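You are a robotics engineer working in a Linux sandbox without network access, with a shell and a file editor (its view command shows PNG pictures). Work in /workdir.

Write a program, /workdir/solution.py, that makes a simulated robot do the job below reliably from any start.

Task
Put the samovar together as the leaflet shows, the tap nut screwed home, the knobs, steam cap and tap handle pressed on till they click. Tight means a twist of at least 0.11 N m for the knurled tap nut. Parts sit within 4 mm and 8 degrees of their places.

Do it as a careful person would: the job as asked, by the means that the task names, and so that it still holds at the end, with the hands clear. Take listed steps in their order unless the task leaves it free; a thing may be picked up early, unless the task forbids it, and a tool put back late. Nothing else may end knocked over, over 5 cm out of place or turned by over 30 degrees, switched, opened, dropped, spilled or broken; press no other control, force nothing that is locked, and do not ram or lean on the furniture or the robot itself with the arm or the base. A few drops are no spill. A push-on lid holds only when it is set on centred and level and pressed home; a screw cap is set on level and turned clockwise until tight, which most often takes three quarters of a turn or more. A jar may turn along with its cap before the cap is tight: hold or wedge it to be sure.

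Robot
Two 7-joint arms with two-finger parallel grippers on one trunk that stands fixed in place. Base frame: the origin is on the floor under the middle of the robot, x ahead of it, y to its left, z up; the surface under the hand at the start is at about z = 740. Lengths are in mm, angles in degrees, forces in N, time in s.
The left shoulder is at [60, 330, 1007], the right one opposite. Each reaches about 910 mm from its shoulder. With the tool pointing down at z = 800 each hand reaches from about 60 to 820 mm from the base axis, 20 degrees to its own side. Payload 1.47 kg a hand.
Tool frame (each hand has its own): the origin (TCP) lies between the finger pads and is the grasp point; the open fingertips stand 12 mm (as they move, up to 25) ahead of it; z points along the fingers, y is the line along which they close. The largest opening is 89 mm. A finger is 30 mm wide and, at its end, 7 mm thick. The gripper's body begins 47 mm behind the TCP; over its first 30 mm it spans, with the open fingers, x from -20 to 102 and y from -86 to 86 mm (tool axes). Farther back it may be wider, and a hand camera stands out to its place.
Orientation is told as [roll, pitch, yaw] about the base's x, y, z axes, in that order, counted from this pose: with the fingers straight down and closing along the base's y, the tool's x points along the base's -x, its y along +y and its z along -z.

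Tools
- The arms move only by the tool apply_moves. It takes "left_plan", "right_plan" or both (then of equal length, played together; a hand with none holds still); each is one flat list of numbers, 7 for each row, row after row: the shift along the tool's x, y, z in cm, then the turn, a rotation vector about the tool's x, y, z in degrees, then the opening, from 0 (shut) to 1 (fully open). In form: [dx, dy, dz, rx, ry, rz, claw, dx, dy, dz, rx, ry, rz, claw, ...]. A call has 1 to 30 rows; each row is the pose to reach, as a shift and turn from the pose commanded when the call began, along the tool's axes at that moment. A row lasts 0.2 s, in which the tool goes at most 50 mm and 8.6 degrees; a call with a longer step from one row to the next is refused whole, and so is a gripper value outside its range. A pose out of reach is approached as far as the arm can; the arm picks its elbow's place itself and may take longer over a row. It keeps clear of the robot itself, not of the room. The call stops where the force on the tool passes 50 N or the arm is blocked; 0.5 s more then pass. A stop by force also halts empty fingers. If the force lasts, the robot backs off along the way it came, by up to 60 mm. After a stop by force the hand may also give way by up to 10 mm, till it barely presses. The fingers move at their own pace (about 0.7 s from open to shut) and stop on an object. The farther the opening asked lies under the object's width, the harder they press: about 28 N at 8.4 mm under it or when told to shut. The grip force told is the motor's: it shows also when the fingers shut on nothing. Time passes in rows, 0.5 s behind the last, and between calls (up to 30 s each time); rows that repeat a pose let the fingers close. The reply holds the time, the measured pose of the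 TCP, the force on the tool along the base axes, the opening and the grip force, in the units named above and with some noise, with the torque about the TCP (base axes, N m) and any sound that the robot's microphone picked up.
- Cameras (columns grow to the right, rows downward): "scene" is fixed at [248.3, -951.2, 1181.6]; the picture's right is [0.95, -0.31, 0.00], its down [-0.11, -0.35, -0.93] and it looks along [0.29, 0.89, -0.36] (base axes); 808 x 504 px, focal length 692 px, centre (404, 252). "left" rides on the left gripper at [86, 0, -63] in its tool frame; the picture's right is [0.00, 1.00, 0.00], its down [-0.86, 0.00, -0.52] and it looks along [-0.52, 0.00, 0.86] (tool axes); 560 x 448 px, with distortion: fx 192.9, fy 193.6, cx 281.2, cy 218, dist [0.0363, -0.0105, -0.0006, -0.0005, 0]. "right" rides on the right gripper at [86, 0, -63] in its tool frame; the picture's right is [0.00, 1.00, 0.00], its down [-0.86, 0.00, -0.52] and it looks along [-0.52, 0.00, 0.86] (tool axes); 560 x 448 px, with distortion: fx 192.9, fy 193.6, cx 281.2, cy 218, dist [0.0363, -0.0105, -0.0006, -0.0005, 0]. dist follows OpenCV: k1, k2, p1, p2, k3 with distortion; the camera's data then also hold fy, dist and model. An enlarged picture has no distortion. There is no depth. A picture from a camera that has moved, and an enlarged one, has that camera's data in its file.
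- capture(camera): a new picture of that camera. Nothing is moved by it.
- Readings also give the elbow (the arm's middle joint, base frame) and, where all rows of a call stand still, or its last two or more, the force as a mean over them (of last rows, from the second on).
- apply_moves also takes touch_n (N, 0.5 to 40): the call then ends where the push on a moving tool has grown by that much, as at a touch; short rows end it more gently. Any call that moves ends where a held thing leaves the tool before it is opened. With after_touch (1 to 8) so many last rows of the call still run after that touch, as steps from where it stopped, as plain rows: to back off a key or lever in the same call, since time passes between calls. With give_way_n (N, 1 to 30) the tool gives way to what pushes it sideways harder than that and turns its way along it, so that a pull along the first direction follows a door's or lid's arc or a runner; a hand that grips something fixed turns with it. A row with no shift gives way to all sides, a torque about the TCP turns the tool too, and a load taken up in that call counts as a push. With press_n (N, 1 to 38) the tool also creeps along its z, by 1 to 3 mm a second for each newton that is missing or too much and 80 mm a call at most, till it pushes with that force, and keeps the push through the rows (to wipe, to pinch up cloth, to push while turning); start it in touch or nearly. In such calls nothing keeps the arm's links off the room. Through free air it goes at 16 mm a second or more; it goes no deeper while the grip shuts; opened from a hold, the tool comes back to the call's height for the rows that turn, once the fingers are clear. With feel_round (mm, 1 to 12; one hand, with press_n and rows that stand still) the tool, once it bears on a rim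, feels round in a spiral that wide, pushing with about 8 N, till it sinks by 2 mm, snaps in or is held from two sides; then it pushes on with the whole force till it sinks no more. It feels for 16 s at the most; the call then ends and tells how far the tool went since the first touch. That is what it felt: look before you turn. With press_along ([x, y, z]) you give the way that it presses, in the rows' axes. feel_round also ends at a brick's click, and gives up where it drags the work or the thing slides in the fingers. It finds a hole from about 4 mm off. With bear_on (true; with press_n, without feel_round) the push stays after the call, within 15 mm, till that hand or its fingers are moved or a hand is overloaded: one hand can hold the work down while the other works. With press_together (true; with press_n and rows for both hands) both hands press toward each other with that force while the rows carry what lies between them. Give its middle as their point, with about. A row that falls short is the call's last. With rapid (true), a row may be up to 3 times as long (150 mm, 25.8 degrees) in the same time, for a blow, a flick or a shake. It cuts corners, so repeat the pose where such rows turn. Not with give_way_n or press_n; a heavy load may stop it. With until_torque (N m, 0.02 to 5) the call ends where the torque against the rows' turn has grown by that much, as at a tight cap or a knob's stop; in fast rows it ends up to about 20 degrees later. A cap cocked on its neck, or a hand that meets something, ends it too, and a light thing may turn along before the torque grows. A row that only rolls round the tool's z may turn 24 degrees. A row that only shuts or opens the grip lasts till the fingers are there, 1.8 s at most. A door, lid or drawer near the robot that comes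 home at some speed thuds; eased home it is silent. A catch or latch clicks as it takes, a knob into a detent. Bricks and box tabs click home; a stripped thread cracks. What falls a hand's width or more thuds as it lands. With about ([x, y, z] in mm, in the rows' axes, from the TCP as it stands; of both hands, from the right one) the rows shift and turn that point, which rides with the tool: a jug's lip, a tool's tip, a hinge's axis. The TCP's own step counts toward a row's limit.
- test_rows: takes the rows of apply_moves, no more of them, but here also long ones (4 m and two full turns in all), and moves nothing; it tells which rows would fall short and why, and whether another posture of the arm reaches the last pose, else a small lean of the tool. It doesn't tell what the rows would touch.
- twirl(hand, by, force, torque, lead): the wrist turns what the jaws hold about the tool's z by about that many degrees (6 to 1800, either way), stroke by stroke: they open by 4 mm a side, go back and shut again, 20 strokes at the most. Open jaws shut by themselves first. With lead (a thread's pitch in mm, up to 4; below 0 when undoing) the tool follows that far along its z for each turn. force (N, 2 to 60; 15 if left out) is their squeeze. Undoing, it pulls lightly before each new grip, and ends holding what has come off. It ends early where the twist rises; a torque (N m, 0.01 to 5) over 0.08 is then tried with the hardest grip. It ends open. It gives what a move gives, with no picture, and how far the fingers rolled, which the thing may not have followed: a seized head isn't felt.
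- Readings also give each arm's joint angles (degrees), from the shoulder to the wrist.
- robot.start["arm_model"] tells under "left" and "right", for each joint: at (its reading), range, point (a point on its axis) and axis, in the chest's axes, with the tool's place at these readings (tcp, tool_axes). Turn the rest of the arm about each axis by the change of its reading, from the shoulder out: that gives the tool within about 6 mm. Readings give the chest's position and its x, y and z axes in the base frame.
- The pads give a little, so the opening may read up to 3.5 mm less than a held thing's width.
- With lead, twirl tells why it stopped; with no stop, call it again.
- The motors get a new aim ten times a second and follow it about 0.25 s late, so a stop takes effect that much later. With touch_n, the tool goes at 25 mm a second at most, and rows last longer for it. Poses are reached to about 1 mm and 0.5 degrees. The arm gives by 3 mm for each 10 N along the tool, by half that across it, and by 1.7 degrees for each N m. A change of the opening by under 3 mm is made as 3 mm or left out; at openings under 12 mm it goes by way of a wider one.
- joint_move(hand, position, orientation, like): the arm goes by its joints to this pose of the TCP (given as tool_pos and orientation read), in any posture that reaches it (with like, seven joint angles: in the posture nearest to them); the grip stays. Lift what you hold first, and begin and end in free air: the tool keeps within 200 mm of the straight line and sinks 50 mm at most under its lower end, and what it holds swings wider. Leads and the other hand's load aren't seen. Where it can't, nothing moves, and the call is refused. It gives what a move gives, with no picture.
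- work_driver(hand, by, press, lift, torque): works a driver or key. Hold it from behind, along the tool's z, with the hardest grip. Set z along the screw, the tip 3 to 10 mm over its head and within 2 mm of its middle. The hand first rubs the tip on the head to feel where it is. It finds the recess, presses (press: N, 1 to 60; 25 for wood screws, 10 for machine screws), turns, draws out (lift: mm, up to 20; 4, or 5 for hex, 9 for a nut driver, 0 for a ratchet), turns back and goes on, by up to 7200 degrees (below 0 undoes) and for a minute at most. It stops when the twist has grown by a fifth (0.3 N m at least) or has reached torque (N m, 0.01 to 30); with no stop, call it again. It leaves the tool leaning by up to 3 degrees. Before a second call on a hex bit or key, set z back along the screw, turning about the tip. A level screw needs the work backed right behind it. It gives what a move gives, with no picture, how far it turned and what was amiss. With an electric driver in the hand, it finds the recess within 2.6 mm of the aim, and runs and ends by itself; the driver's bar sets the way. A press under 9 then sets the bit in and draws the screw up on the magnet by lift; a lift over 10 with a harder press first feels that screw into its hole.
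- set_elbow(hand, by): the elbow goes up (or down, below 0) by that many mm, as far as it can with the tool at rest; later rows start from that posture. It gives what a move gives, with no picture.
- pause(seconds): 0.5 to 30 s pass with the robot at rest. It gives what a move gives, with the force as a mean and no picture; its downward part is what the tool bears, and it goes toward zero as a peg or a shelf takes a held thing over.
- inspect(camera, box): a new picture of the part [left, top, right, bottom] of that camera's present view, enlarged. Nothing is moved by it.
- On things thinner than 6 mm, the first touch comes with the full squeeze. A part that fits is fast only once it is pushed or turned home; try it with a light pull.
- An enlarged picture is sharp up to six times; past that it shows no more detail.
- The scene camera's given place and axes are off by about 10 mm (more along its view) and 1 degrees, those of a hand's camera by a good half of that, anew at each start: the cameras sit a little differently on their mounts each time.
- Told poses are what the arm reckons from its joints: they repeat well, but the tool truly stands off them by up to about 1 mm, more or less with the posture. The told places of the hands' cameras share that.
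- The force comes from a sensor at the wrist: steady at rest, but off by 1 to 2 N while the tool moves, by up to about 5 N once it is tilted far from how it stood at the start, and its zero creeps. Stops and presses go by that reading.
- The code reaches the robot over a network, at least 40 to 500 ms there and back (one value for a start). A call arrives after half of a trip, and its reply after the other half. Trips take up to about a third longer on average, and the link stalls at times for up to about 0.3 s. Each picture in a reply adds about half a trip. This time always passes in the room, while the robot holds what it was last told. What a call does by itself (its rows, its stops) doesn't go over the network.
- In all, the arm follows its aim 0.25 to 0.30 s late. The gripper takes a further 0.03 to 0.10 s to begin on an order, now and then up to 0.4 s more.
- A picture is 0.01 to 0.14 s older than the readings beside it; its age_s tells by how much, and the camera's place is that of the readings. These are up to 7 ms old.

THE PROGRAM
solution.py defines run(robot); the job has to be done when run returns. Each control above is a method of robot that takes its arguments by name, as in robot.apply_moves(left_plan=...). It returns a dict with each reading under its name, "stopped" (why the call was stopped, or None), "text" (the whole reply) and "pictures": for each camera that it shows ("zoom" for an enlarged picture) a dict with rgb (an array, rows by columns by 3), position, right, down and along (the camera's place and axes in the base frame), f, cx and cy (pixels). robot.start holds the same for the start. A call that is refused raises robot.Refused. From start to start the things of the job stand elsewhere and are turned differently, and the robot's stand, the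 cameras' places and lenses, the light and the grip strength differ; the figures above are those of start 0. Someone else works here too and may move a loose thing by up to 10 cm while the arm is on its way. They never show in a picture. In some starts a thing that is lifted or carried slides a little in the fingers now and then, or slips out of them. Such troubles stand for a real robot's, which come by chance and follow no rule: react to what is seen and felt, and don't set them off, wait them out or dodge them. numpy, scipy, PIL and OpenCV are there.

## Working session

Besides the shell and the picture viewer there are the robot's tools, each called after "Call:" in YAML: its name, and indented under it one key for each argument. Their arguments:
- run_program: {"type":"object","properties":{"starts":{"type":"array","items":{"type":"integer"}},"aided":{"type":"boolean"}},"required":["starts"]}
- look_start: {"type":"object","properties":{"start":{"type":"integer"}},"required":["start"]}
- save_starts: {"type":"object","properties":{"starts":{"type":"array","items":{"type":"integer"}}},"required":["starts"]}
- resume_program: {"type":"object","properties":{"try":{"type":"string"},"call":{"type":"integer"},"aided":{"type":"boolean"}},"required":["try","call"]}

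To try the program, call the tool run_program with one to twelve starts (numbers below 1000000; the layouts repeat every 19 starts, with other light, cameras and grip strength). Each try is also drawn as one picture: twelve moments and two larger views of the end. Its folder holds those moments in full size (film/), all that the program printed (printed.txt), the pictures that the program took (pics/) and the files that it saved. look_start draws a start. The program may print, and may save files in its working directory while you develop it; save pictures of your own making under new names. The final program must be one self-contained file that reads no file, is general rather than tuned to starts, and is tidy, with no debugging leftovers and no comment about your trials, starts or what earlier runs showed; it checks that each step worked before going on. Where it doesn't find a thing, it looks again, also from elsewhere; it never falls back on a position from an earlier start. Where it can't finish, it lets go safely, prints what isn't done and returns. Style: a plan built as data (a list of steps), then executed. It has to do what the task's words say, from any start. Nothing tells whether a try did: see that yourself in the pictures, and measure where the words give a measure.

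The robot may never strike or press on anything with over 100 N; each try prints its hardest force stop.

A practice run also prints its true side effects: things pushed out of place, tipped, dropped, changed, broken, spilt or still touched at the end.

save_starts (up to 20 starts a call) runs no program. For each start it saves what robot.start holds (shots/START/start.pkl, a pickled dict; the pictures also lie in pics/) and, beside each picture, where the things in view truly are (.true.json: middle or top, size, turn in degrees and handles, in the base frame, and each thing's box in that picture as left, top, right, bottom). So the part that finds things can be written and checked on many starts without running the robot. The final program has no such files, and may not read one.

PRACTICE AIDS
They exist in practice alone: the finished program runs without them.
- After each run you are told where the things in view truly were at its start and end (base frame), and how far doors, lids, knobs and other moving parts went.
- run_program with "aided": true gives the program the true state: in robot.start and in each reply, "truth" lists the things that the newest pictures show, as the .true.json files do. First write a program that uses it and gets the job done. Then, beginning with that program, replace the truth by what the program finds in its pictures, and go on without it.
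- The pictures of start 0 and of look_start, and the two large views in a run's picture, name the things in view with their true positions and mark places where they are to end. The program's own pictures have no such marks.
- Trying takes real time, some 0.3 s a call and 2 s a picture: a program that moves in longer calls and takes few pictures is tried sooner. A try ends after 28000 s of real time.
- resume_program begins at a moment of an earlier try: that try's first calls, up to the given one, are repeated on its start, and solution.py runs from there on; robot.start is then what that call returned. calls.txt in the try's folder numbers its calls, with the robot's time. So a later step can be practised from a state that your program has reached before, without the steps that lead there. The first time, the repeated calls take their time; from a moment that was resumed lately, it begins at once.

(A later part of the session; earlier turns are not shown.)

```bash
cd /workdir && cat src/d_search.py src/e_hand.py src/f_plan.py
```

```text
# ---------------------------------------------------------------- finding things

TRAY_SIZE, TRAY_CORNER, TRAY_EDGE_Z, TRAY_RIM_Z = np.array([300.8, 280.8]), 14.0, 3.0, 8.0
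ON_A_LEVEL = [4.0, 4.0, 0.7, 0.3, 0.3, 8.0]
ANY_WAY = [4.0, 4.0, 3.0, 8.0, 8.0, 8.0]


def blueness(view):
    red, _, blue = cv2.split(cv2.GaussianBlur(view.rgb.astype(np.float32), (0, 0), 1.2))
    return (blue - red) / (blue + red + 20)


def tray_region(view, near):
    """The outline, in pixels, of the tray-sized blue patch that lies nearest to a point."""
    mask = cv2.morphologyEx((blueness(view) > 0.08).astype(np.uint8), cv2.MORPH_OPEN, np.ones((5, 5)))
    patches = []
    for outline in cv2.findContours(mask, cv2.RETR_EXTERNAL, cv2.CHAIN_APPROX_SIMPLE)[0]:
        ground = view.on_level(outline[:, 0], TABLE_Z + TRAY_FLOOR)[:, :2].astype(np.float32)
        middle, sides, _ = cv2.minAreaRect(ground)
        if cv2.contourArea(ground) > 0.2 * TRAY_SIZE.prod() and max(sides) < 1.5 * TRAY_SIZE[0]:
            patches.append((np.linalg.norm(np.subtract(middle, near[:2])), np.array(middle), outline))
    distance, middle, outline = min(patches, key=lambda patch: patch[0], default=(np.inf, None, None))
    return (middle, outline) if distance < 320 else (None, None)


def tray_border(view, near):
    """Pixels where the tray's blue meets the table's wood."""
    _, outline = tray_region(view, near)
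    if outline is None:
        return np.zeros((0, 2))
    blue = blueness(view)
    band = cv2.polylines(np.zeros(blue.shape, np.uint8), [cv2.convexHull(outline)], True, 1, 21)
    wood = np.percentile(blue[band > 0], 20)
    cool = (blue > 0.4 * wood).astype(np.uint8)
    border = cool - cv2.erode(cool, cv2.getStructuringElement(cv2.MORPH_CROSS, (3, 3)))
    for beside, size in ((blue > 0.08, 13), (blue < 0.65 * wood, 9)):
        border &= cv2.dilate(beside.astype(np.uint8), np.ones((size, size)))
    return np.argwhere(border & band)[::5, ::-1]


def beyond_tray(tray, points):
    """How far the points lie outside the tray's outline; negative inside."""
    out = np.abs(local(tray, points)[..., :2]) - TRAY_SIZE / 2 + TRAY_CORNER
    return np.linalg.norm(np.maximum(out, 0), axis=-1) + np.minimum(out.max(-1), 0) - TRAY_CORNER


def fit_tray(views, middle):
    """Fit the tray's place and, with it, how the camera of these views sits on its mount."""
    mount, borders = views[0].mount, [tray_border(view, middle) for view in views]

    def misses(x):
        mount.error = nudged(pose(), x[:6])
        ground = np.vstack([view.on_level(b, TABLE_Z + TRAY_EDGE_Z) for view, b in zip(views, borders)])
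        return np.r_[beyond_tray(pose([*x[6:8], TABLE_Z], turn(EZ, x[8])), ground), x[:3] / 8, x[3:6]]

    fits = []
    for yaw in (0, 30, 60, 90, 120, 150):
        fits.append(least_squares(misses, np.r_[np.zeros(6), middle, yaw], loss="cauchy", f_scale=6, max_nfev=25))
    best = min(fits, key=lambda result: result.cost)
    for scale in (2.0, 0.7):
        best = least_squares(misses, best.x, loss="cauchy", f_scale=scale)
    on_outline = np.abs(misses(best.x)) < 2.0
    return pose([*best.x[6:8], TABLE_Z], turn(EZ, best.x[8])) if on_outline.sum() > 200 else None


def likeness(thing, views, others=()):
    """How well the views bear out the thing in its place, from 0 to 1; None if they don't show it."""
    edges, weights, colours = [], [], []
    for view in views:
        points, normals, outline = view.edges_of(thing, others)
        if len(points) > 12:
            edges.append(view.edge_support(points, normals, max(1.1, 0.35 * view.scale(thing.centre))))
            weights.append(np.where(outline, 1.0, 0.4))
            every = slice(None, None, 1 + len(thing.shape.skin) // 300)
            skin = carry(thing.frame, thing.shape.skin[every])
            seen = view.sees(skin, [thing, *others])
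            colours.append(view.colour_distance(skin[seen], thing.shape.colours[every][seen]) < 1.5)
    if not edges:
        return None
    colours = np.concatenate(colours)
    tint = min(1.0, 0.6 + colours.sum() / max(len(colours), 1))
    return tint * float(np.average(np.concatenate(edges), weights=np.concatenate(weights)))


def shift_scores(thing, views, shifts, step, others=()):
    """The mean support of the thing's edges for each shift of it."""
    total, count = np.zeros(len(shifts)), 8.0
    for view in views:
        points, normals, outline = view.edges_of(thing, others, spacing=7.0)
        every = slice(None, None, 1 + len(points) // 150)
        weights = np.where(outline[every], 1.0, 0.4)
        slack = max(1.2, 0.6 * step * view.scale(thing.centre))
        total += view.edge_support(points[every] + shifts[:, None], normals[every], slack) @ weights
        count += weights.sum()
    return total / count


def grid(half, step, axes=(EX, EY)):
    line = step * np.arange(-round(half / step), round(half / step) + 1)
    return np.array(list(product(line, repeat=len(axes)))) @ np.array(axes)


def settle(thing, views, spread, others=(), half=4.0, axes=(EX, EY), turns=(np.eye(3),)):
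    """Search round the thing's supposed pose, fit it there and tell its likeness."""
    step = max(0.7, half / 10)
    shifts, tried = grid(half, step, axes), []
    for rotation in turns:
        frame = pose(thing.centre, rotation) @ pose(-thing.centre) @ thing.frame
        scores = shift_scores(thing.at(frame), views, shifts, step, [o for o in others if o is not thing])
        tried.append((scores.max(), shifted(frame, shifts[scores.argmax()])))
    thing.frame = max(tried, key=lambda item: item[0])[1]
    fit([thing], views, [spread], others, reaches=(2.0, 1.2, 0.7, 0.4))
    return likeness(thing, views, others) or 0.0


def resting_ways(shape):
    """The rotations in which a shape can rest on a level, upright first, each with its height."""
    side = np.c_[shape.cloud[:, 1], shape.cloud[:, 2]]
    hull = cv2.approxPolyDP(cv2.convexHull(side.astype(np.float32)), 0.3, True)[:, 0].astype(float)
    weight = shape.skin.mean(0)[1:]
    ways = []
    for a, b in zip(hull, np.roll(hull, -1, axis=0)):
        down = unit(a + (b - a) * np.dot(weight - a, b - a) / np.dot(b - a, b - a) - weight)
        if 0 < np.dot(weight - a, b - a) < np.dot(b - a, b - a) and down[0] < 0.02 and np.linalg.norm(b - a) > 7:
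            ways.append(np.degrees(np.arctan2(abs(down[0]), -down[1])))
    return [turn(EX, tilt) for tilt in sorted(set(np.round(ways)))]


def search(thing, views, tilts, middle, half, floor, others):
    """Where round a point the views show this kind of thing best: (likeness, frame), best first."""
    shape, step, cell = thing.shape, np.clip(thing.shape.radius / 8, 2.0, 5.0), 80.0
    round_shape = Shape(shape.lathes[0])
    guesses = []
    for tilt, corner in product(tilts, grid(half, cell) + [*middle[:2], 0]):
        standing = abs(tilt[2, 2]) > 0.99
        centres = corner + grid(cell / 2, step)
        centres[:, 2] = floor(centres) - ((shape.cloud - shape.centre) @ tilt[2]).min()
        votes, shown = np.zeros((2, len(centres)))
        for view in views:
            if view.sees(centres[len(centres) // 2][None], ())[0]:
                held = view.holds(view.pixels(centres))
                shown += held
                votes += held & (view.colour_distance(centres, shape.colours[0])
                                 < min(0.7 * shape.radius, 25 if standing else 8) * view.scale(centres[0]))
        centres = centres[(votes > 0.6 * shown) & (shown >= min(2, len(views)))]
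        for other in others:
            centres = centres[~inside(other, centres)]
        for yaw in (0,) if standing else range(0, 360, 15):
            if len(centres):
                frame = pose(centres.mean(0), turn(EZ, yaw) @ tilt) @ pose(-shape.centre)
                shifts = centres - centres.mean(0)
                scores = shift_scores(Thing("", round_shape if standing else shape, frame), views, shifts, step)
                guesses.append((scores.max(), thing.at(shifted(frame, shifts[scores.argmax()]))))
    found, visited = [], []
    for _, guess in sorted(guesses, key=lambda item: -item[0]):
        if len(visited) < 6 and sum(np.linalg.norm(guess.centre - seen) < 15 for seen in visited) < 2:
            visited.append(guess.centre)
            standing = abs(guess.frame[2, 2]) > 0.99
            yaws = range(0, 360, 4) if standing and len(shape.lathes) > 1 and len(visited) < 3 else (0,)
            score = settle(guess, views, ON_A_LEVEL if standing else ANY_WAY, others, half=step * 0.7,
                           turns=[turn(EZ, yaw) for yaw in (yaws if standing else (-8, -4, 0, 4, 8))])
            found.append((score, guess.frame))
    return sorted(found, key=lambda item: -item[0])


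def inside(thing, points):
    """Whether the points lie in the cylinder round the thing's main lathe."""
    own, profile = local(thing.frame, points), thing.shape.lathes[0].start
    return ((np.hypot(own[:, 0], own[:, 1]) < profile[:, 0].max() + 2)
            & (own[:, 2] > -3) & (own[:, 2] < thing.shape.height + 3) & (thing.name != "body"))


# ---------------------------------------------------------------- the hands

FINGERS_DOWN = np.diag([-1.0, 1.0, -1.0])
ROW_MM, ROW_DEGREES, MOST_ROWS = 42.0, 8.2, 26
WRIST_BACK, WRIST_OFFSET, ARM_SPAN, WRIST_LIMIT = 247.0, 76.0, (150.0, 636.0), 165.0


class Trouble(Exception):
    """Something did not go as planned."""


class Hand:
    def __init__(self, robot, side):
        self.robot, self.side = robot, side
        self.sign = 1 if side == "left" else -1
        self.reply = robot.start
        self.shoulder = np.add(robot.start["chest position"], robot.start["arm_model"][side]["point"][0])
        self.lens = robot.start["pictures"][side]
        self.mount = Mount(inverse(self.tool) @ told_camera(self.lens))
        self.opening = FULL_OPENING
        self.held = self.hold = None

    def reading(self, name):
        return np.array(self.reply[f"{self.side}_{name}"], float)

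    @property
    def tool(self):
        roll, pitch, yaw = self.reading("orientation")
        return pose(self.reading("tool_pos"), turn(EZ, yaw) @ turn(EY, pitch) @ turn(EX, roll) @ FINGERS_DOWN)

    @property
    def width(self):
        return float(self.reading("gripper_width"))

    def heard(self, sound):
        return sound in self.reply["text"].lower()

    def outward(self, tool):
        away = tool[:3, 3] - self.shoulder
        return unit(away - tool[:3, 2] * (away @ tool[:3, 2]))

    def wrist_angle(self, tool):
        """About where the last joint stands at that pose, counted about the tool's z."""
        return -heading(self.outward(tool) @ tool[:3, :3])

    def strain(self, tool):
        """0 for a pose that the arm takes with ease, rising to infinity out of its reach."""
        wrist = tool[:3, 3] - WRIST_BACK * tool[:3, 2] - WRIST_OFFSET * self.outward(tool)
        span, angle = np.linalg.norm(wrist - self.shoulder), abs(self.wrist_angle(tool))
        if span > ARM_SPAN[1] or angle > WRIST_LIMIT:
            return np.inf
        return max(0, span - ARM_SPAN[1] + 25) / 10 + max(0, ARM_SPAN[0] - span) / 10 + max(0, angle - 135) / 20

    def note(self, reply):
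        self.reply = reply
        if self.held:
            self.held.frame = self.tool @ self.hold
        return reply["stopped"]

    def rows(self, tools):
        back = inverse(self.tool)
        return [float(value) for tool in tools for value in (
            *(back @ tool)[:3, 3] / 10, *rotvec((back @ tool)[:3, :3]), self.opening / FULL_OPENING)]

    def play(self, tools, **options):
        return self.note(self.robot.apply_moves(**{f"{self.side}_plan": self.rows(tools)}, **options))

    def move(self, *waypoints, rest=2, pace=1.0, **options):
        """Go through the waypoints in straight lines; tells why the move was stopped, if it was."""
        tools, last = [], self.tool
        for waypoint in waypoints:
            step = difference(waypoint, last)
            count = int(max(np.linalg.norm(step[:3]) / ROW_MM, np.linalg.norm(step[3:]) / ROW_DEGREES) / pace) + 1
            tools += [nudged(last, step * (k + 1) / count) for k in range(count)]
            last = waypoint
        while tools:
            turned = [np.linalg.norm(difference(tool, self.tool)[3:]) > 165 for tool in tools[:MOST_ROWS]]
            count = turned.index(True) if any(turned) else len(turned)
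            batch, tools = tools[:count], tools[count:]
            stopped = self.play(batch + batch[-1:] * (0 if tools else rest), **options)
            if stopped:
                return stopped
            if tools:
                tools.insert(0, batch[-1])
        return None

    def go(self, *waypoints, **options):
        """A move through free air."""
        stopped = self.move(*waypoints, **options)
        if stopped:
            raise Trouble(f"the {self.side} hand was stopped: {stopped}")

    def rise(self, height, **options):
        self.go(shifted(self.tool, height * EZ), **options)

    def open_to(self, opening):
        self.opening = float(np.clip(opening, 0, FULL_OPENING))
        self.play([self.tool])

    def press(self, force, rows=4, **options):
        """Push straight down with that force."""
        return self.play([self.tool] * rows, press_n=force, press_along=(-self.tool[2, :3]).tolist(), **options)

    def way_to(self, goal):
        """Poses from here to the goal, with the wrist turning the way that its range allows."""
        start = self.tool
        joint = -self.sign * self.reading("joint angles")[6]
        now = joint + wrapped(self.wrist_angle(start) - joint)
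        lean = rotvec(swing(start[:3, 2], goal[:3, 2]))
        roll = heading(goal[:3, 0] @ turn(lean, 1.0) @ start[:3, :3])
        roll += 360 * round((self.wrist_angle(goal) - now - roll) / 360)
        shift = goal[:3, 3] - start[:3, 3]
        count = int(max(np.linalg.norm(shift[:2]) / 30, np.hypot(roll, np.linalg.norm(lean)) / (ROW_DEGREES - 0.2))) + 1
        return [pose(start[:3, 3] + s * shift, turn(lean, s) @ start[:3, :3] @ turn(EZ, s * roll))
                for s in np.linspace(0, 1, count + 1)]

    def picture(self, box):
        return self.robot.inspect(camera=self.side, box=[int(round(v)) for v in box])["pictures"]["zoom"]

    def look_round(self):
        """The camera's whole view ahead of the fingers, twice enlarged."""
        boxes = [(x, y, x + 288, y + 230) for x, y in product((0, 272), (0, 120))]
        return View(stitched([self.picture(box) for box in boxes]), self.mount, self.width)

    def look_at(self, points, margin=8.0):
        """An enlarged view that holds the points."""
        seen = local(self.tool @ self.mount.told @ self.mount.error, points)
        seen[:, 2] = np.maximum(seen[:, 2], 30)
        size = np.array(self.lens["rgb"].shape[1::-1])
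        pixels = np.clip([self.lens["cx"], self.lens["cy"]] + self.lens["f"] * seen[:, :2] / seen[:, 2:], 0, size)
        extent = np.ptp(pixels, axis=0) + 2 * margin * self.lens["f"] / seen[:, 2].mean()
        half = size / 2 * np.clip((extent / size).max(), 1 / 6, 1)
        middle = np.clip((pixels.min(0) + pixels.max(0)) / 2, half, size - half)
        return View(self.picture([*(middle - half), *(middle + half)]), self.mount, self.width)

    def viewpoint(self, point, distance, wrist, pitch=10.0):
        """The pose from which the camera looks down on a point, with the wrist about at that angle."""
        for pull in range(0, 400, 20):
            rotation = turn(EZ, heading(point - self.shoulder) + 180 - wrist) @ turn(EY, pitch) @ FINGERS_DOWN
            eye = point - distance * rotation @ unit(np.array([-0.35, 0, 1]))
            tool = pose(eye - rotation @ self.mount.told[:3, 3], rotation)
            tool = shifted(tool, pull * unit((self.shoulder - point) * [1, 1, 0]))
            if self.strain(tool) < 2:
                break
        return tool


# ---------------------------------------------------------------- the plan

@dataclass(frozen=True)
class Hold:
    """How a kind of part is gripped: across `width`, between the heights `low` and `high` on it."""
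    width: float
    low: float
    high: float
    symmetry: int = 15
    lies: float = 0.0


HOLDS = {
    "drip bowl": Hold(58, 18, 27),
    "tap cone": Hold(10, 29, 46),
    "tap nut": Hold(27, 3, 12),
    "tap handle": Hold(6.2, 20, 42, symmetry=180, lies=103),
    "grip": Hold(18, 31, 31, lies=90),
    "fire tube": Hold(42, 115, 140),
    "basket": Hold(12.8, 63, 74),
    "lid": Hold(52, 18.5, 30, symmetry=360),
    "steam cap": Hold(17, 2.5, 10),
    "knob": Hold(20, 6, 18),
    "crown": Hold(76, 29, 42),
    "teapot": Hold(54, 59, 70, symmetry=360),
    "strainer": Hold(53, 37.5, 45),
    "teapot lid": Hold(16.5, 17, 26),
}


@dataclass(frozen=True)
class Step:
    """One part put in its place.

    seat is the part's place in the frame of the thing it goes `on`; `guide` is the thing that the
    camera aims by.  The part comes down from `hover` mm above its seat, after a level move of
    `slide` if something hangs over the seat.  A part that hides its seat is held `aside` for the look.
    """
    part: str
    on: str
    seat: np.ndarray
    guide: str
    hover: float
    fix: str = "set"
    slide: tuple = (0, 0, 0)
    aside: float = 0.0


ALONG_Y = turn(EX, -90)
PLAN = [
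    Step("drip bowl", "body", pose(RING_AT + 4 * EZ), "body", 7.5, slide=(0, -24, 0)),
    Step("tap cone", "body", pose(TAP_AT + 66 * EZ), "body", 30),
    Step("tap nut", "body", pose(TAP_AT + 79 * EZ), "tap cone", 45, fix="screw"),
    Step("tap handle", "body", pose(TAP_AT + 99 * EZ), "tap cone", 22, fix="click"),
    Step("grip", "body", pose((-FORK_X, -31, FORK_Z), ALONG_Y), "body", 18),
    Step("grip", "body", pose((FORK_X, -31, FORK_Z), ALONG_Y), "body", 18),
    Step("fire tube", "body", pose(46 * EZ), "body", 22),
    Step("basket", "fire tube", pose(80 * EZ), "fire tube", 72),
    Step("lid", "body", pose(145 * EZ), "body", 68, aside=95),
    Step("steam cap", "lid", pose((0, VENT_Y, BOSS_Z)), "lid", 18, fix="click"),
    Step("knob", "lid", pose((-PIN_X, 0, BOSS_Z)), "lid", 19, fix="click"),
    Step("knob", "lid", pose((PIN_X, 0, BOSS_Z)), "lid", 19, fix="click"),
    Step("crown", "fire tube", pose(130 * EZ), "fire tube", 36),
    Step("teapot", "body", pose(208 * EZ), "crown", 20, aside=70),
    Step("strainer", "teapot", pose(34 * EZ), "teapot", 48),
    Step("teapot lid", "strainer", pose(39 * EZ), "strainer", 24),
]
```

```bash
cd /workdir && cat src/g_bench.py src/h_grasp.py src/i_job.py
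```

```text
# ---------------------------------------------------------------- the bench: what is where

FOUND = 0.45
LARGE_PARTS = ("lid", "teapot", "fire tube", "crown")


class Bench:
    """What the robot knows of the table, and how its hands get about over it."""

    def __init__(self, robot):
        self.hands = [Hand(robot, "right"), Hand(robot, "left")]
        names = sorted(["body"] + [step.part for step in PLAN], key=lambda name: -SHAPES[name].radius)
        self.things = [Thing(name, SHAPES[name], seated=name == "body") for name in names]
        self.body = self.things[0]
        self.trays = []
        self.fixtures = [rod(hand.shoulder - 280 * EZ, hand.shoulder + 60 * EZ, 75, PALE).skin(15.0)[0]
                         for hand in self.hands]
        self.parked = set()

    def known(self, *but):
        return [thing for thing in self.things if thing.frame is not None and thing not in but]

    def seated(self, name):
        return next(thing for thing in self.things if thing.seated and thing.name == name)

    def floor(self, points):
        return TABLE_Z + TRAY_FLOOR * np.any([beyond_tray(tray, points) < 0 for tray in self.trays], axis=0)

    def cloud(self, *but):
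        return np.vstack(self.fixtures + [carry(thing.frame, thing.shape.cloud) for thing in self.known(*but)])

    def travel(self, hand, goal, margin=10.0):
        """Take the hand to the goal: straight up and down at the ends, and no higher than needed."""
        for other in self.hands:
            if other is not hand and other not in self.parked:
                self.park(other)
        self.parked.discard(hand)
        self.cross(hand, goal, margin)

    def cross(self, hand, goal, margin):
        boxes, cloud = hand_boxes(hand.width if hand.held else hand.opening), self.cloud(hand.held)
        if hand.held:
            load = carry(hand.hold, hand.held.shape.cloud)
            boxes = np.vstack([boxes, [[load.min(0), load.max(0)]]])
        way = hand.way_to(goal)
        heights = np.array([tool[2, 3] + max(needed_lift(tool, boxes, cloud, margin),
                                             TABLE_Z + TRAY_RIM_Z + margin - lowest(tool, boxes)) for tool in way])
        heights = np.max([heights, np.r_[heights[1:], goal[2, 3]], np.r_[way[0][2, 3], heights[:-1]]], axis=0)
        if not hand.held:
            heights = np.maximum(heights, [tool[2, 3] for tool in way])
        heights = np.minimum(np.maximum.accumulate(heights), np.maximum.accumulate(heights[::-1])[::-1])
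        raised = [shifted(tool, (height - tool[2, 3]) * EZ) for tool, height in zip(way, heights)]
        hand.go(*raised[int(heights[0] < way[0][2, 3] + 1):], goal)

    def park(self, hand):
        wrist = np.clip(hand.wrist_angle(hand.tool), -120, 120)
        rotation = turn(EZ, hand.sign * 30 + 180 - wrist) @ FINGERS_DOWN
        self.cross(hand, pose(hand.shoulder + [270, hand.sign * 155, 70], rotation), 25.0)
        self.parked.add(hand)

    def find_tray(self, hand):
        for ahead, aside in ((390, -30), (500, -30), (300, 60)):
            near = np.r_[hand.shoulder[:2] + [ahead, hand.sign * aside], TABLE_Z]
            self.travel(hand, hand.viewpoint(near, 420, hand.sign * 135), 25.0)
            middle, _ = tray_region(View(hand.picture((0, 0, 560, 448)), hand.mount, hand.width), near)
            if middle is not None:
                return np.r_[middle, TABLE_Z]
        raise Trouble(f"no tray is to be seen on the {hand.side}")

    def survey(self, hand):
        """Look at this hand's tray from all round; find its camera's true place, and the things."""
        middle, views = self.find_tray(hand), []
        for wrist, pitch, distance in ((135, 0, 340), (50, 25, 320), (-40, 0, 340), (-125, 20, 320)):
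            self.travel(hand, hand.viewpoint(middle, distance, hand.sign * wrist, pitch), 25.0)
            views.append(hand.look_round())
        tray = fit_tray(views, middle[:2])
        if tray is None:
            raise Trouble(f"the tray on the {hand.side} could not be measured")
        self.trays.append(tray)
        ground = carry(tray, grid(200, 4))
        beyond = beyond_tray(tray, ground)
        self.fixtures.append(ground[np.abs(beyond + 3) < 3] + TRAY_RIM_Z * EZ)
        wood = np.vstack([view.sample(view.rgb, view.pixels(ground[(beyond > 10) & view.sees(ground, ())])[None])[0]
                          for view in views])
        hand.mount.balance = np.array([195.0, 152.0, 113.0]) / np.median(wood, axis=0)
        found = [thing for thing in self.things[1:] if (thing.name in LARGE_PARTS) == (hand.sign > 0)
                 and self.locate(thing, views, tray[:3, 3], 240, usual=True)]
        standing = [thing for thing in found if thing.lean < 5]
        for thing in standing:
            thing.frame[2, 3] = self.floor(thing.frame[:3, 3])
        fit(standing, views, [[3, 3, 0.02, 0.05, 0.05, 3]] * len(standing), self.known(),
            reaches=(2.5, 2, 1.5, 1, 1, 1), mount=hand.mount)
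        for thing in found:
            if thing not in standing:
                settle(thing, views, ANY_WAY, self.known(thing), turns=[turn(EZ, a) for a in (-8, 0, 8)])

    def locate(self, thing, views, middle, half, usual):
        """Search the views for the thing, lying the usual way or any way; tells whether it is found."""
        tilts = [turn(EX, HOLDS[thing.name].lies if thing.name in HOLDS else 0)] if usual else resting_ways(thing.shape)
        found = search(thing, views, tilts, middle, half, self.floor, self.known(thing))
        if found and found[0][0] > FOUND:
            thing.frame = found[0][1]
            return True
        return False

    def find_body(self, hand):
        between = np.mean([tray[:3, 3] for tray in self.trays], axis=0)
        views = []
        for wrist in (110, 20, -70, -130):
            self.travel(hand, hand.viewpoint(between + 80 * EZ, 320, wrist), 25.0)
            views.append(hand.look_at(between + grid(150, 150) + 50 * EZ))
            if len(views) > 1 and self.locate(self.body, views, between, 160, usual=True):
                return
        raise Trouble("the samovar's body is not to be seen")

    def look_for(self, thing, hand):
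        """Search for a thing that is not where it was: near there first, then over both trays."""
        places = [] if thing.frame is None else [(np.r_[thing.centre[:2], TABLE_Z], hand, 160)]
        places += sorted(((tray[:3, 3], owner, 240) for tray, owner in zip(self.trays, self.hands[::-1])),
                         key=lambda place: place[1] is not hand)
        thing.frame = None
        for middle, looker, half in places:
            looker.open_to(FULL_OPENING)
            views = []
            for wrist in sorted((-110, 0, 110), key=lambda angle: abs(angle - looker.wrist_angle(looker.tool))):
                self.travel(looker, looker.viewpoint(middle, half + 110, wrist), 25.0)
                views.append(looker.look_round())
                if len(views) > 1 and self.locate(thing, views, middle, half, usual=len(views) == 2):
                    return
        raise Trouble(f"the {thing.name} is not to be seen")


# ---------------------------------------------------------------- choosing a grasp

AZIMUTHS = range(0, 360, 15)


@dataclass
class Transfer:
    """A way to take a thing to a goal: the tool's pose on the thing, and the turn of the goal."""
    cost: float
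    hand: Hand
    grasp: np.ndarray
    width: float
    opening: float
    twist: np.ndarray


def grasp_on(thing, azimuth, pitch):
    """The tool's pose in the thing's frame and the width between the pads, or None if there's no hold."""
    hold = HOLDS[thing.name]
    width, slant = hold.width, turn(EY, pitch) @ FINGERS_DOWN
    if thing.name == "grip":
        tips = hold.low * EZ + 5.5 * slant[:, 2] - 14 * abs(np.cos(np.radians(pitch))) * np.sign(slant[0, 2]) * EX
    elif thing.name == "tap handle" and thing.lean > 45:
        if azimuth % 180 != 90:
            return None
        width, tips = 17.0, 9 * EZ + 1.0 * slant[:, 2] + 9 * np.sign(slant[2, 0]) * slant[:, 0] * -1
    elif thing.name == "tap handle" and azimuth % 180:
        return None
    else:
        rim = np.sign(pitch) * -min(8.0, abs(pitch) / 3) * (hold.high - hold.low < 13)
        tips = np.array([-rim, 0, hold.low + 14 * abs(np.sin(np.radians(pitch)))])
    return pose(rotation=turn(EZ, azimuth)) @ pose(tips - tip_ahead(width) * slant[:, 2], slant), width


def crowding(hand, tool, openings, cloud, floor):
    """The cost of taking the hand straight down to that pose: 0 with room to spare, else up to infinity."""
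    cost = hand.strain(tool)
    boxes = np.vstack([hand_boxes(opening) for opening in openings])
    if cost == np.inf or tool[2, 2] > -0.45 or lowest(tool, boxes) < floor - 0.5:
        return np.inf
    for margin, penalty in ((12.0, 0), (6.0, 0.7), (3.0, 2), (1.0, 5)):
        if needed_lift(tool, boxes, cloud, margin) <= 0:
            return cost + penalty
    return np.inf


def plan_transfer(bench, hand, thing, goal, pitches, within=360):
    """The cheapest way for this hand to take the thing from where it is to the goal, or None."""
    hold, best = HOLDS[thing.name], None
    cloud = bench.cloud(thing)
    here = cloud[np.linalg.norm(cloud[:, :2] - thing.centre[:2], axis=1) < 260]
    there = cloud[(np.linalg.norm(cloud[:, :2] - goal[:2, 3], axis=1) < 260) & (cloud[:, 2] > goal[2, 3] + 4)]
    flips = [pose()] + [pose(thing.shape.height * EZ, turn(EX, 180))] * (thing.name == "grip")
    for rank, pitch in pitches:
        if best and best.cost < rank:
            break
        picks, puts = [], []
        for azimuth in AZIMUTHS:
            grasp, width = grasp_on(thing, azimuth, pitch) or (None, None)
            if grasp is None:
                continue
            tool = thing.frame @ grasp
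            for spare, penalty in ((22, 0), (10, 1.5)):
                opening = min(width + spare, FULL_OPENING)
                cost = crowding(hand, tool, (opening,), here, bench.floor(thing.centre)) + penalty
                picks.append((cost + angle_between(tool[:3, 2], -EZ) / 30 + 12 * abs(tool[2, 1]),
                              azimuth, hand.wrist_angle(tool), grasp, width, opening))
                if cost < 1.5:
                    break
            for flip in flips:
                tool = goal @ flip @ grasp
                cost = crowding(hand, tool, (min(width + 10, FULL_OPENING),), there, bench.floor(goal[:3, 3]))
                puts.append((cost + angle_between(tool[:3, 2], -EZ) / 30 + 6 * abs(tool[2, 1]),
                             azimuth, hand.wrist_angle(tool), flip))
        now = hand.wrist_angle(hand.tool)
        for (pick, start, wrist, *held), (put, end, last, flip) in product(picks, puts):
            cost = rank + pick + put + abs(wrist - now) / 300 + abs(last - wrist) / 150
            if (end - start) % min(hold.symmetry, within) == 0 and cost < (best.cost if best else np.inf):
                best = Transfer(cost, hand, *held, flip @ pose(rotation=turn(EZ, end - start)))
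    return best


def ranked(middle, offsets):
    """Pitches of the tool round a middle one, to both sides, each with its cost."""
    return sorted({(abs(offset) / 5, side * (middle + offset)) for offset in offsets for side in (-1, 1)})


# ---------------------------------------------------------------- doing the steps

SEATED_MM, SEATED_DEGREES = 2.0, 5.0
IN_THE_FINGERS = [1.5, 1.5, 0.3, 1.5, 1.5, 2.0]
ON_THE_SAMOVAR = [2.0, 2.0, 0.3, 0.1, 0.1, 0.5]


def levelled(thing):
    """Turn a round thing's frame about its own axis till its x is level."""
    if HOLDS[thing.name].symmetry == 15 and thing.lean > 30:
        up = thing.frame[2, :3]
        thing.frame = thing.frame @ pose(rotation=turn(EZ, heading(up) - 90))


class Assembly:
    def __init__(self, robot):
        self.bench = Bench(robot)

    def prepare(self):
        bench = self.bench
        for hand in bench.hands[::-1]:
            bench.survey(hand)
        bench.find_body(bench.hands[0])

    def seat_of(self, step):
        return self.bench.seated(step.on).frame @ step.seat

    def nearest_hand(self, point):
        return min(self.bench.hands, key=lambda hand: np.linalg.norm(hand.shoulder - point))

    def choose(self, thing, goal):
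        levelled(thing)
        pitches = ranked(90, (0, -10, 10)) if thing.name == "grip" else ranked(0, (0, 10, 18, 25, 32))
        ways = [plan_transfer(self.bench, hand, thing, goal, pitches) for hand in self.bench.hands
                if np.linalg.norm(hand.shoulder - thing.centre) < 760]
        return min(filter(None, ways), key=lambda way: way.cost, default=None)

    def pick(self, thing, way):
        bench, hand = self.bench, way.hand
        hand.opening = way.opening
        tool = thing.frame @ way.grasp
        clear = carry(thing.frame, thing.shape.cloud)[:, 2].max() + 14 - lowest(tool, hand_boxes(way.opening))
        bench.travel(hand, shifted(tool, clear * EZ), 15.0)
        view = hand.look_at(carry(thing.frame, thing.shape.cloud), 14.0)
        before = thing.frame
        if settle(thing, [view], [3, 3, 0.2, 0.2, 0.2, 3] if thing.lean < 5 else [3, 3, 0.4, 1, 1, 4],
                  bench.known(thing), half=6.0) < FOUND:
            bench.look_for(thing, hand)
            raise Trouble(f"the {thing.name} had moved")
        if HOLDS[thing.name].symmetry == 15:
            thing.frame = pose(thing.frame[:3, 3], swing(before[:3, 2], thing.frame[:3, 2]) @ before[:3, :3])
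        tool = thing.frame @ way.grasp
        hand.go(shifted(tool, (clear - 8) * EZ), rest=1)
        hand.go(tool, touch_n=8.0, rest=1)
        hand.open_to(0)
        if abs(hand.width - way.width + 1.5) > 3.5:
            hand.open_to(way.opening)
            raise Trouble(f"the fingers missed the {thing.name}")
        hold = inverse(hand.tool) @ thing.frame
        hand.held, hand.hold = thing, shifted(hold, -carry(hold, thing.shape.centre)[1] * EY)
        hand.rise(15, rest=1)

    def see_held(self, hand, view):
        thing = hand.held
        thing.frame = view.tool @ hand.hold
        score = settle(thing, [view], IN_THE_FINGERS, self.bench.known(thing), half=3.0, axes=view.tool[:3, :1].T)
        if score > 0.35:
            hand.hold = inverse(view.tool) @ thing.frame
        thing.frame = view.tool @ hand.hold

    def see_guide(self, step, views):
        guide = self.bench.seated(step.guide)
        before = guide.frame
        if settle(guide, views, ON_THE_SAMOVAR, self.bench.known(guide), half=3.0) < 0.3:
            guide.frame = before
        return guide.frame @ inverse(before)

    def aim(self, step, way):
        """The held part's goal, centred on the guide where the two share an axis."""
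        seat, guide = self.seat_of(step) @ way.twist, self.bench.seated(step.guide)
        if step.guide in ("body", "lid"):
            return seat
        return shifted(seat, (carry(guide.frame, guide.shape.height * EZ) - seat[:3, 3]) * [1, 1, 0])

    def bring(self, step, way):
        bench, hand, thing = self.bench, way.hand, way.hand.held
        slide = bench.seated(step.on).frame[:3, :3] @ step.slide
        over = shifted(self.aim(step, way), step.hover * EZ) @ inverse(hand.hold)
        if step.aside:
            aside = over[:3, 1] * step.aside * np.sign(over[:3, 1] @ (hand.tool - over)[:3, 3])
            bench.travel(hand, shifted(over, aside))
            guide = bench.seated(step.guide)
            self.see_guide(step, [hand.look_at(carry(guide.frame, guide.shape.lathes[0].corners(20.0)))])
            hand.go(shifted(self.aim(step, way), step.hover * EZ) @ inverse(hand.hold))
        else:
            bench.travel(hand, shifted(over, slide))
        for _ in range(3):
            goal = self.aim(step, way)
            points = [carry(frame, thing.shape.cloud) for frame in (thing.frame, goal)]
            view = hand.look_at(np.vstack(points), 40.0 if thing.name == "fire tube" else 8.0)
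            self.see_held(hand, view)
            if not step.aside:
                self.see_guide(step, [view])
            goal = shifted(self.aim(step, way), step.hover * EZ)
            if HOLDS[thing.name].symmetry == 15:
                goal = pose(goal[:3, 3], swing(thing.frame[:3, 2], goal[:3, 2]) @ thing.frame[:3, :3])
            miss = difference(goal, thing.frame)
            if np.linalg.norm(miss[:2]) < 0.35 and np.linalg.norm(miss[3:]) < 1.0:
                break
            hand.go(goal @ inverse(thing.frame) @ hand.tool)

    def proud(self, step, way):
        """How far the held part stands above its seat."""
        return way.hand.held.centre[2] - carry(self.seat_of(step), way.hand.held.shape.centre)[2]

    def lower(self, step, way):
        hand = way.hand
        hand.move(shifted(hand.tool, -(self.proud(step, way) + 2.5) * EZ), touch_n=3.0, pace=0.1, rest=0)

    def let_go(self, hand, spare=10.0):
        hand.held = None
        hand.open_to(hand.width + 2 + spare)
        hand.rise(30)

    def set(self, step, way):
        self.lower(step, way)
        if self.proud(step, way) > SEATED_MM:
            way.hand.press(8.0, feel_round=3.0)

    def click(self, step, way):
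        self.lower(step, way)
        way.hand.press(36.0, rows=8)

    def screw(self, step, way):
        self.lower(step, way)

    def check(self, step, way, thing):
        view = way.hand.look_at(carry(thing.frame, thing.shape.cloud), 12.0)
        settle(thing, [view], [2, 2, 0.5, 1, 1, 2], self.bench.known(thing), half=3.0)

    def free_spots(self, thing, near):
        bench = self.bench
        cloud = bench.cloud(thing)[::3, :2]
        spots = np.vstack([carry(tray, grid(100, 20)) for tray in bench.trays]) + TRAY_FLOOR * EZ
        room = np.array([np.linalg.norm(cloud - spot[:2], axis=1).min() for spot in spots])
        return spots[np.argsort(np.linalg.norm(spots - near, axis=1) / 10 - np.minimum(room, 50))]

    def stand_up(self, thing):
        bench, hand = self.bench, self.nearest_hand(thing.centre)
        levelled(thing)
        for spot in [np.r_[thing.centre[:2], bench.floor(thing.centre)], *self.free_spots(thing, thing.centre)[:6]]:
            way = plan_transfer(bench, hand, thing, pose(spot), ranked(56, (0, -6, 6)), within=15)
            if way:
                break
        else:
            raise Trouble(f"there is no room to stand the {thing.name} up")
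        self.pick(thing, way)

    def do(self, step):
        bench = self.bench
        thing = next(thing for thing in bench.things if thing.name == step.part and not thing.seated)
        if thing.frame is None:
            bench.look_for(thing, bench.hands[thing.name in LARGE_PARTS])
        way = self.choose(thing, self.seat_of(step))
        self.pick(thing, way)
        self.bring(step, way)
        getattr(self, step.fix)(step, way)
        self.let_go(way.hand)
        self.check(step, way, thing)
        thing.seated = True


def run(robot):
    assembly = Assembly(robot)
    assembly.prepare()
    for step in PLAN:
        assembly.do(step)
```

```bash
cd /workdir && cat dev/debug.py dev/dv.py dev/main.py build.py m.py; ls runs/008_start18 | head -20; ls runs/008_start18 | wc -l; du -sh runs/*
```

```text
# ======== development wrapper (not part of the final program)
import pickle, time, sys, base64, traceback
np.set_printoptions(suppress=True, precision=2, linewidth=200)
class DBG: calls=0; t0=time.time(); f=None; n=0; truth=None; A=None; t=0
def log(*a):
    if DBG.f is None: DBG.f=open('log.txt','w')
    print(f'[{DBG.calls} {DBG.t:.0f}s r{time.time()-DBG.t0:.0f}]',*a,file=DBG.f,flush=True)
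TN={'copper drip bowl':'drip bowl','tap cone':'tap cone','wooden handle grip':'grip','copper fire tube':'fire tube','charcoal basket':'basket','samovar lid':'lid','samovar crown':'crown','china teapot':'teapot','tea strainer':'strainer','china teapot lid':'teapot lid','knurled tap nut':'tap nut','tap handle':'tap handle','black lid knob':'knob','samovar body':'body'}
class Spy:
    def __init__(s,r): s.r=r; s.start=r.start; s.Refused=r.Refused
    def __getattr__(s,n):
        def f(**k):
            r=getattr(s.r,n)(**k); DBG.calls+=1; DBG.t=r.get('t',DBG.t)
            if r.get('truth'): DBG.truth=r['truth']
            if n not in('inspect','capture'):
                h='left' if 'left_plan' in k or k.get('hand')=='left' else 'right'
                ex=[l for l in r['text'].split('\n') if not l.startswith(('left_','right_','chest','t:')) and 'joints allow' not in l]
                o={a:(b if np.isscalar(b) else '.') for a,b in k.items() if not a.endswith('_plan')}
                if h+'_tool_pos' in r: log('   ',h[0],len(k.get(h+'_plan',[]))//7,o or '',r[h+'_tool_pos'],r[h+'_orientation'],'F',r[h+'_contact_force'],'Tz',r[h+'_wrist_torque'][2],'w',r[h+'_gripper_width'],r[h+'_grip_force'],'j7',r[h+'_joint angles'][6],'|'.join(ex))
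                else: log('   ',n,'|'.join(ex))
            return r
        return f
def draw(view,things,gamma=.7):
    im=(255*(view.rgb/255.)**gamma).astype('u1')
    for t in things[0]:
        P,n,o=view.edges_of(t,things[1])
        for q,oo in zip(view.pixels(P),o): cv2.circle(im,(int(q[0]*16),int(q[1]*16)),14,(0,255,0) if oo else (255,0,255),-1,cv2.LINE_AA,4)
    return im
def terr(t):
    c=t.centre if t.name!='body' else carry(t.frame,[0,-54,75])
    L=[(c-q['centre'],q['tilt'],q['yaw']) for q in DBG.truth or [] if TN.get(q['name'])==t.name]
    return min(L,key=lambda e:np.linalg.norm(e[0]),default='')
_settle=settle
def settle(thing,views,spread,others=(),**k):
    b=thing.frame; s=_settle(thing,views,spread,others,**k); who=sys._getframe(1).f_code.co_name
    if who!='search':
        DBG.n+=1; name=f'o{DBG.calls:03d}_{DBG.n}_{who}_{thing.name.replace(" ","")}'
        log('  see',who,thing.name,round(s,2),'moved',difference(thing.frame,b),'at',thing.frame[:3,3],'lean %.1f'%thing.lean,'err',terr(thing))
        cv2.imwrite(name+'.jpg',draw(views[-1],([thing],others))[...,::-1])
        v=views[-1]; pickle.dump(dict(png=cv2.imencode('.jpg',v.rgb,[1,97,cv2.IMWRITE_JPEG_SAMPLING_FACTOR,cv2.IMWRITE_JPEG_SAMPLING_FACTOR_444])[1],f=v.f,middle=v.middle,told=v.told,mount=vars(v.mount),opening=v.opening,name=thing.name,before=b,after=thing.frame,spread=spread,k=k,others=[(o.name,o.frame) for o in others],truth=DBG.truth),open(name+'.pk','wb'))
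    return s
_search=search
def search(thing,*a):
    r=_search(thing,*a); log('  search',thing.name,np.array([x[0] for x in r[:4]]),*((r[0][1][:3,3],'lean %.0f'%thing.at(r[0][1]).lean,terr(thing.at(r[0][1]))) if r else ())); return r
_pt=plan_transfer
def plan_transfer(bench,hand,thing,*a,**k):
    w=_pt(bench,hand,thing,*a,**k); log('  plan',thing.name,hand.side,w and ('cost %.1f pitch %.0f open %.0f'%(w.cost,angle_between(w.grasp[:3,2],-EZ),w.opening))); return w
def snapshot(tag):
    b=DBG.A.bench
    S=dict(things=[(t.frame,t.seated) for t in b.things],bench={k:v for k,v in vars(b).items() if k not in('things','hands','body','parked')},parked=[h.side for h in b.parked],calls=DBG.calls,
       hands=[dict(mount=vars(h.mount),opening=h.opening,hold=h.hold,held=b.things.index(h.held) if h.held else None,reply={k:v for k,v in h.reply.items() if k not in('pictures','truth')}) for h in b.hands])
    pickle.dump(S,open(f'state{DBG.calls}.pkl','wb')); log('== state',tag)
def restore(robot,path,start):
    S=pickle.loads(base64.b64decode(path)); st=pickle.loads(base64.b64decode(start))
    for p in st['pictures'].values(): p['rgb']=np.zeros(p['rgb'],'u1')
    robot.start=st; A=DBG.A=Assembly(robot); b=A.bench; DBG.calls=S['calls']
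    for t,(f,s) in zip(b.things,S['things']): t.frame,t.seated=f,s
    vars(b).update(S['bench']); b.parked={h for h in b.hands if h.side in S['parked']}
    for h,d in zip(b.hands,S['hands']):
        vars(h.mount).update(d['mount']); h.opening=d['opening']; h.hold=d['hold']; h.held=None if d['held'] is None else b.things[d['held']]; h.reply=d['reply']
    return A
def _wrap(name):
    g=getattr(Assembly,name)
    def f(self,*a,**k):
        DBG.A=self
        if name=='do': snapshot(a[0].part); log('mounts',*[difference(h.mount.error,pose()) for h in self.bench.hands]) if a[0] is PLAN[0] else 0
        try: r=g(self,*a,**k)
        except Trouble as e: log('!! trouble in',name,e); raise
        if name=='proud': log('  proud %.2f'%r)
        return r
    setattr(Assembly,name,f)
for _n in ('do','proud'): _wrap(_n)
_run=run
def run(robot):
    try: main(Spy(robot))
    except Exception: log(traceback.format_exc()); print(traceback.format_exc()[-900:])
    if DBG.A: snapshot('end')
def main(robot): _run(robot)
import pickle,glob,sys,time,json
for _f in sorted(glob.glob('/workdir/src/*.py')): exec(compile(open(_f).read(),_f,'exec'))
np.set_printoptions(suppress=True,precision=2,linewidth=200)
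_a=np.arctan2(.5171,.8559)
NOM=pose([86.2,0,-63.4],np.array([[0,1,0],[-np.cos(_a),0,-np.sin(_a)],[-np.sin(_a),0,np.cos(_a)]]).T)
def draw(view,things,S=1,gamma=.7):
    im=(255*(view.rgb/255.)**gamma).astype('u1'); im=cv2.resize(im,None,fx=S,fy=S,interpolation=cv2.INTER_CUBIC)
    for t in things:
        P,n,o=view.edges_of(t,things)
        for q,oo in zip((view.pixels(P)+.5)*S-.5,o): cv2.circle(im,(int(q[0]*16),int(q[1]*16)),14,(0,255,0) if oo else (255,0,255),-1,cv2.LINE_AA,4)
    return im
def sheet(ims,cols,out='/workdir/v/a.jpg',w=None):
    if w: ims=[cv2.resize(i,(w,int(i.shape[0]*w/i.shape[1])),interpolation=cv2.INTER_AREA) for i in ims]
    H=max(i.shape[0] for i in ims); W=max(i.shape[1] for i in ims)
    A=np.zeros((H*((len(ims)+cols-1)//cols),W*cols,3),'u1')
    for k,i in enumerate(ims): A[k//cols*H:k//cols*H+i.shape[0],k%cols*W:k%cols*W+i.shape[1]]=i
    cv2.imwrite(out,A[...,::-1],[1,90])
NAMES={'copper drip bowl':'bowl','tap cone':'cone','wooden handle grip':'grip','copper fire tube':'tube','charcoal basket':'basket','samovar lid':'lid','samovar crown':'crown','china teapot':'teapot','tea strainer':'strainer','china teapot lid':'potlid','knurled tap nut':'nut','tap handle':'handle','black lid knob':'knob','samovar body':'body'}
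TN={'copper drip bowl':'drip bowl','tap cone':'tap cone','wooden handle grip':'grip','copper fire tube':'fire tube','charcoal basket':'basket','samovar lid':'lid','samovar crown':'crown','china teapot':'teapot','tea strainer':'strainer','china teapot lid':'teapot lid','knurled tap nut':'tap nut','tap handle':'tap handle','black lid knob':'knob','samovar body':'body'}
def main(robot):
    A=DBG.A=Assembly(robot); A.prepare()
    h=A.bench.hands[0]
    for k in range(4):
        h.note(robot.pause(seconds=.5)); log((inverse(h.tool)@told_camera(h.picture((0,0,100,80))))[:3,3])
    for s in PLAN[:2]: A.do(s)
    snapshot('nut')
    for s in PLAN[4:]: A.do(s)
# build.py [clean] | [main.py [run_dir call]]
import sys,glob,pickle,base64,re
s=''.join(open(f).read() for f in sorted(glob.glob('/workdir/src/*.py'))); a=sys.argv[1:]
if a!=['clean']:
    s+=open('/workdir/dev/debug.py').read()
    if len(a)>1:
        st=pickle.load(open('/workdir/shots/0/start.pkl','rb'))
        for p in st['pictures'].values(): p['rgb']=p['rgb'].shape
        s+='STATE=%r,%r\n'%(base64.b64encode(open(f'/workdir/runs/{a[1]}/state{a[2]}.pkl','rb').read()),base64.b64encode(pickle.dumps(st)))
    if a: s+=open(a[0]).read()
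compile(s,'solution.py','exec'); open('/workdir/solution.py','w').write(s)
import sys
from PIL import Image
# m.py out cols width files...
out,cols,w=sys.argv[1],int(sys.argv[2]),int(sys.argv[3]); fs=sys.argv[4:]
ims=[Image.open(f).convert('RGB') for f in fs]
ims=[i.resize((w,int(i.height*w/i.width)),Image.LANCZOS) for i in ims]
h=max(i.height for i in ims); rows=(len(ims)+cols-1)//cols
W=Image.new('RGB',(cols*w,rows*h))
for k,i in enumerate(ims): W.paste(i,(k%cols*w,k//cols*h))
W.save(out,quality=92)
calls.txt
film
film.png
log.txt
o046_1_survey_grip.jpg
o046_1_survey_grip.pk
o046_2_survey_grip.jpg
o046_2_survey_grip.pk
o046_3_survey_taphandle.jpg
o046_3_survey_taphandle.pk
o060_4_pick_dripbowl.jpg
o060_4_pick_dripbowl.pk
o066_5_see_held_dripbowl.jpg
o066_5_see_held_dripbowl.pk
o066_6_see_guide_body.jpg
o066_6_see_guide_body.pk
o068_7_see_held_dripbowl.jpg
o068_7_see_held_dripbowl.pk
o068_8_see_guide_body.jpg
o068_8_see_guide_body.pk
228
9.8M	runs/002_start13
12M	runs/004_start18
11M	runs/005_start16
13M	runs/005_start18
103M	runs/006_start12
98M	runs/006_start18
119M	runs/007_start18
59M	runs/008_start18
```

```bash
cd /workdir && grep -nE "== state|proud|sound|click|press_n|plan " runs/008_start18/log.txt | cut -c1-330 | head -120
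```

```text
43:[58 110s r170] == state drip bowl
45:[58 110s r174]   plan drip bowl right cost 3.4 pitch 10 open 80
46:[58 110s r180]   plan drip bowl left cost 3.8 pitch 10 open 80
62:[70 136s r211]   proud 7.14
64:[71 138s r213]   proud 2.07
65:[72 155s r244]     r 4 {'press_n': 8.0, 'press_along': '.', 'feel_round': 3.0} [320.4, -38.1, 785.9] [-0.2, 10.9, -131.5] F [0.3, 1.1, 7.8] Tz -0.03 w 57.7 27.5 j7 0.3 the right tool went since the first touch: [-1.0, -1.8, -1.4]
69:[75 158s r248] == state tap cone
70:[75 158s r248]   plan tap cone right cost 0.8 pitch 0 open 32
86:[87 178s r275]   proud 29.51
88:[88 180s r278]   proud 21.13
89:[89 189s r295]     r 4 {'press_n': 8.0, 'press_along': '.', 'feel_round': 3.0} [350.6, -32.0, 859.9] [-0.2, 0.2, -134.9] F [0.4, 0.1, -0.3] Tz 0.0 w 10.1 27.7 j7 0.0 the right tool went since the first touch: [-0.8, 0.2, -0.3]|stopped in row 4 (right hand): it sank and bears again, or is held from two sides; the commanded pos
93:[92 192s r298] == state nut
94:[92 192s r298] == state grip
95:[92 192s r298]   plan grip right cost 1.1 pitch 90 open 40
96:[92 192s r299]   plan grip left cost 1.3 pitch 90 open 40
113:[105 211s r327]   proud 18.28
115:[106 213s r330]   proud -0.32
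119:[109 216s r334] == state grip
120:[109 216s r334]   plan grip right cost 1.6 pitch 90 open 40
121:[109 216s r334]   plan grip left cost 1.8 pitch 90 open 40
138:[122 235s r361]   proud 17.94
140:[123 236s r363]   proud 8.94
141:[124 240s r369]     r 4 {'press_n': 8.0, 'press_along': '.', 'feel_round': 3.0} [472.3, -132.8, 887.1] [0.3, 2.1, -178.5] F [-0.2, 0.1, 0.4] Tz 0.0 w 17.6 28.1 j7 26.1 the right tool went since the first touch: [-1.4, -0.2, -13.5]|stopped in row 4 (right hand): it sank and bears again, or is held from two sides; the commande
145:[127 242s r372] == state fire tube
146:[127 242s r373]   plan fire tube right cost 2.7 pitch 10 open 64
147:[127 242s r373]   plan fire tube left cost 0.1 pitch 0 open 64
165:[141 267s r405]   proud 21.86
167:[142 269s r409]   proud 5.46
168:[143 286s r450]     l 4 {'press_n': 8.0, 'press_along': '.', 'feel_round': 3.0} [469.8, -31.4, 929.4] [0.2, -0.5, -104.5] F [1.0, 1.7, 4.6] Tz 0.03 w 40.3 27.1 j7 129.4 the left tool went since the first touch: [-0.1, -2.1, -1.0]
172:[146 289s r455] == state basket
173:[146 289s r461]   plan basket right cost 5.1 pitch 0 open 35
174:[146 289s r467]   plan basket left cost 6.9 pitch 18 open 35
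188:[157 321s r504]   proud 71.81
190:[158 324s r508]   proud 51.48
191:[159 344s r564]     r 4 {'press_n': 8.0, 'press_along': '.', 'feel_round': 3.0} [473.0, -27.8, 957.2] [-0.9, 0.0, -163.6] F [-1.7, 0.5, 6.0] Tz -0.01 w 12.9 27.5 j7 21.2 the right tool went since the first touch: [1.5, 1.0, -0.9]
195:[162 347s r571] == state lid
196:[162 347s r571]   plan lid left cost 1.1 pitch 0 open 74
210:[175 370s r605]   proud 68.50
212:[176 375s r614]   proud -0.63
216:[179 377s r618] == state steam cap
217:[179 377s r619]   plan steam cap right cost 1.4 pitch 0 open 39
231:[190 399s r640]   proud 17.83
233:[192 403s r649]     r 8 {'press_n': 36.0, 'press_along': '.'} [421.6, -28.1, 921.8] [0.5, 1.0, -163.4] F [-10.1, -7.4, 36.2] Tz -0.12 w 16.5 27.8 j7 25.1 
237:[195 406s r655] == state knob
238:[195 406s r656]   plan knob right cost 0.9 pitch 0 open 42
255:[208 427s r677]   proud 19.57
257:[210 431s r684]     r 8 {'press_n': 36.0, 'press_along': '.'} [472.0, 26.6, 921.3] [1.0, -0.6, -104.3] F [-9.2, -5.7, 33.8] Tz 0.01 w 19.6 27.9 j7 -31.1 
261:[213 434s r692] == state knob
262:[213 434s r704]   plan knob right cost 5.5 pitch 10 open 42
263:[213 434s r715]   plan knob left cost 5.1 pitch 10 open 42
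278:[225 483s r751]   proud 19.36
280:[227 488s r760]     l 8 {'press_n': 36.0, 'press_along': '.'} [471.9, -90.3, 918.7] [0.2, 8.0, -89.9] F [-7.9, 3.9, 29.6] Tz 0.0 w 19.6 27.9 j7 121.5 heard: snap
284:[230 491s r767] == state crown
285:[230 491s r767]   plan crown right cost 0.1 pitch 0 open 89
286:[230 491s r768]   plan crown left cost 0.1 pitch 0 open 89
303:[243 512s r787]   proud 35.10
305:[244 514s r790]   proud -1.40
309:[247 516s r793] == state teapot
310:[247 516s r794]   plan teapot left cost 1.4 pitch 0 open 76
324:[260 540s r819]   proud 20.22
326:[261 542s r822]   proud 5.31
327:[262 559s r884]     l 4 {'press_n': 8.0, 'press_along': '.', 'feel_round': 3.0} [469.6, -29.0, 1033.2] [0.0, 1.5, 75.6] F [1.2, 0.5, 5.8] Tz 0.04 w 52.1 28.2 j7 -76.9 the left tool went since the first touch: [-2.4, -0.8, -0.5]
331:[265 562s r890] == state strainer
332:[265 562s r891]   plan strainer right cost 2.1 pitch 0 open 75
350:[279 589s r918]   proud 48.60
352:[280 592s r923]   proud -0.50
356:[283 594s r927] == state teapot lid
357:[283 594s r927]   plan teapot lid right cost 0.8 pitch 0 open 38
374:[296 615s r950]   proud 22.91
376:[297 617s r954]   proud -1.89
380:[300 620s r957] == state end
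```

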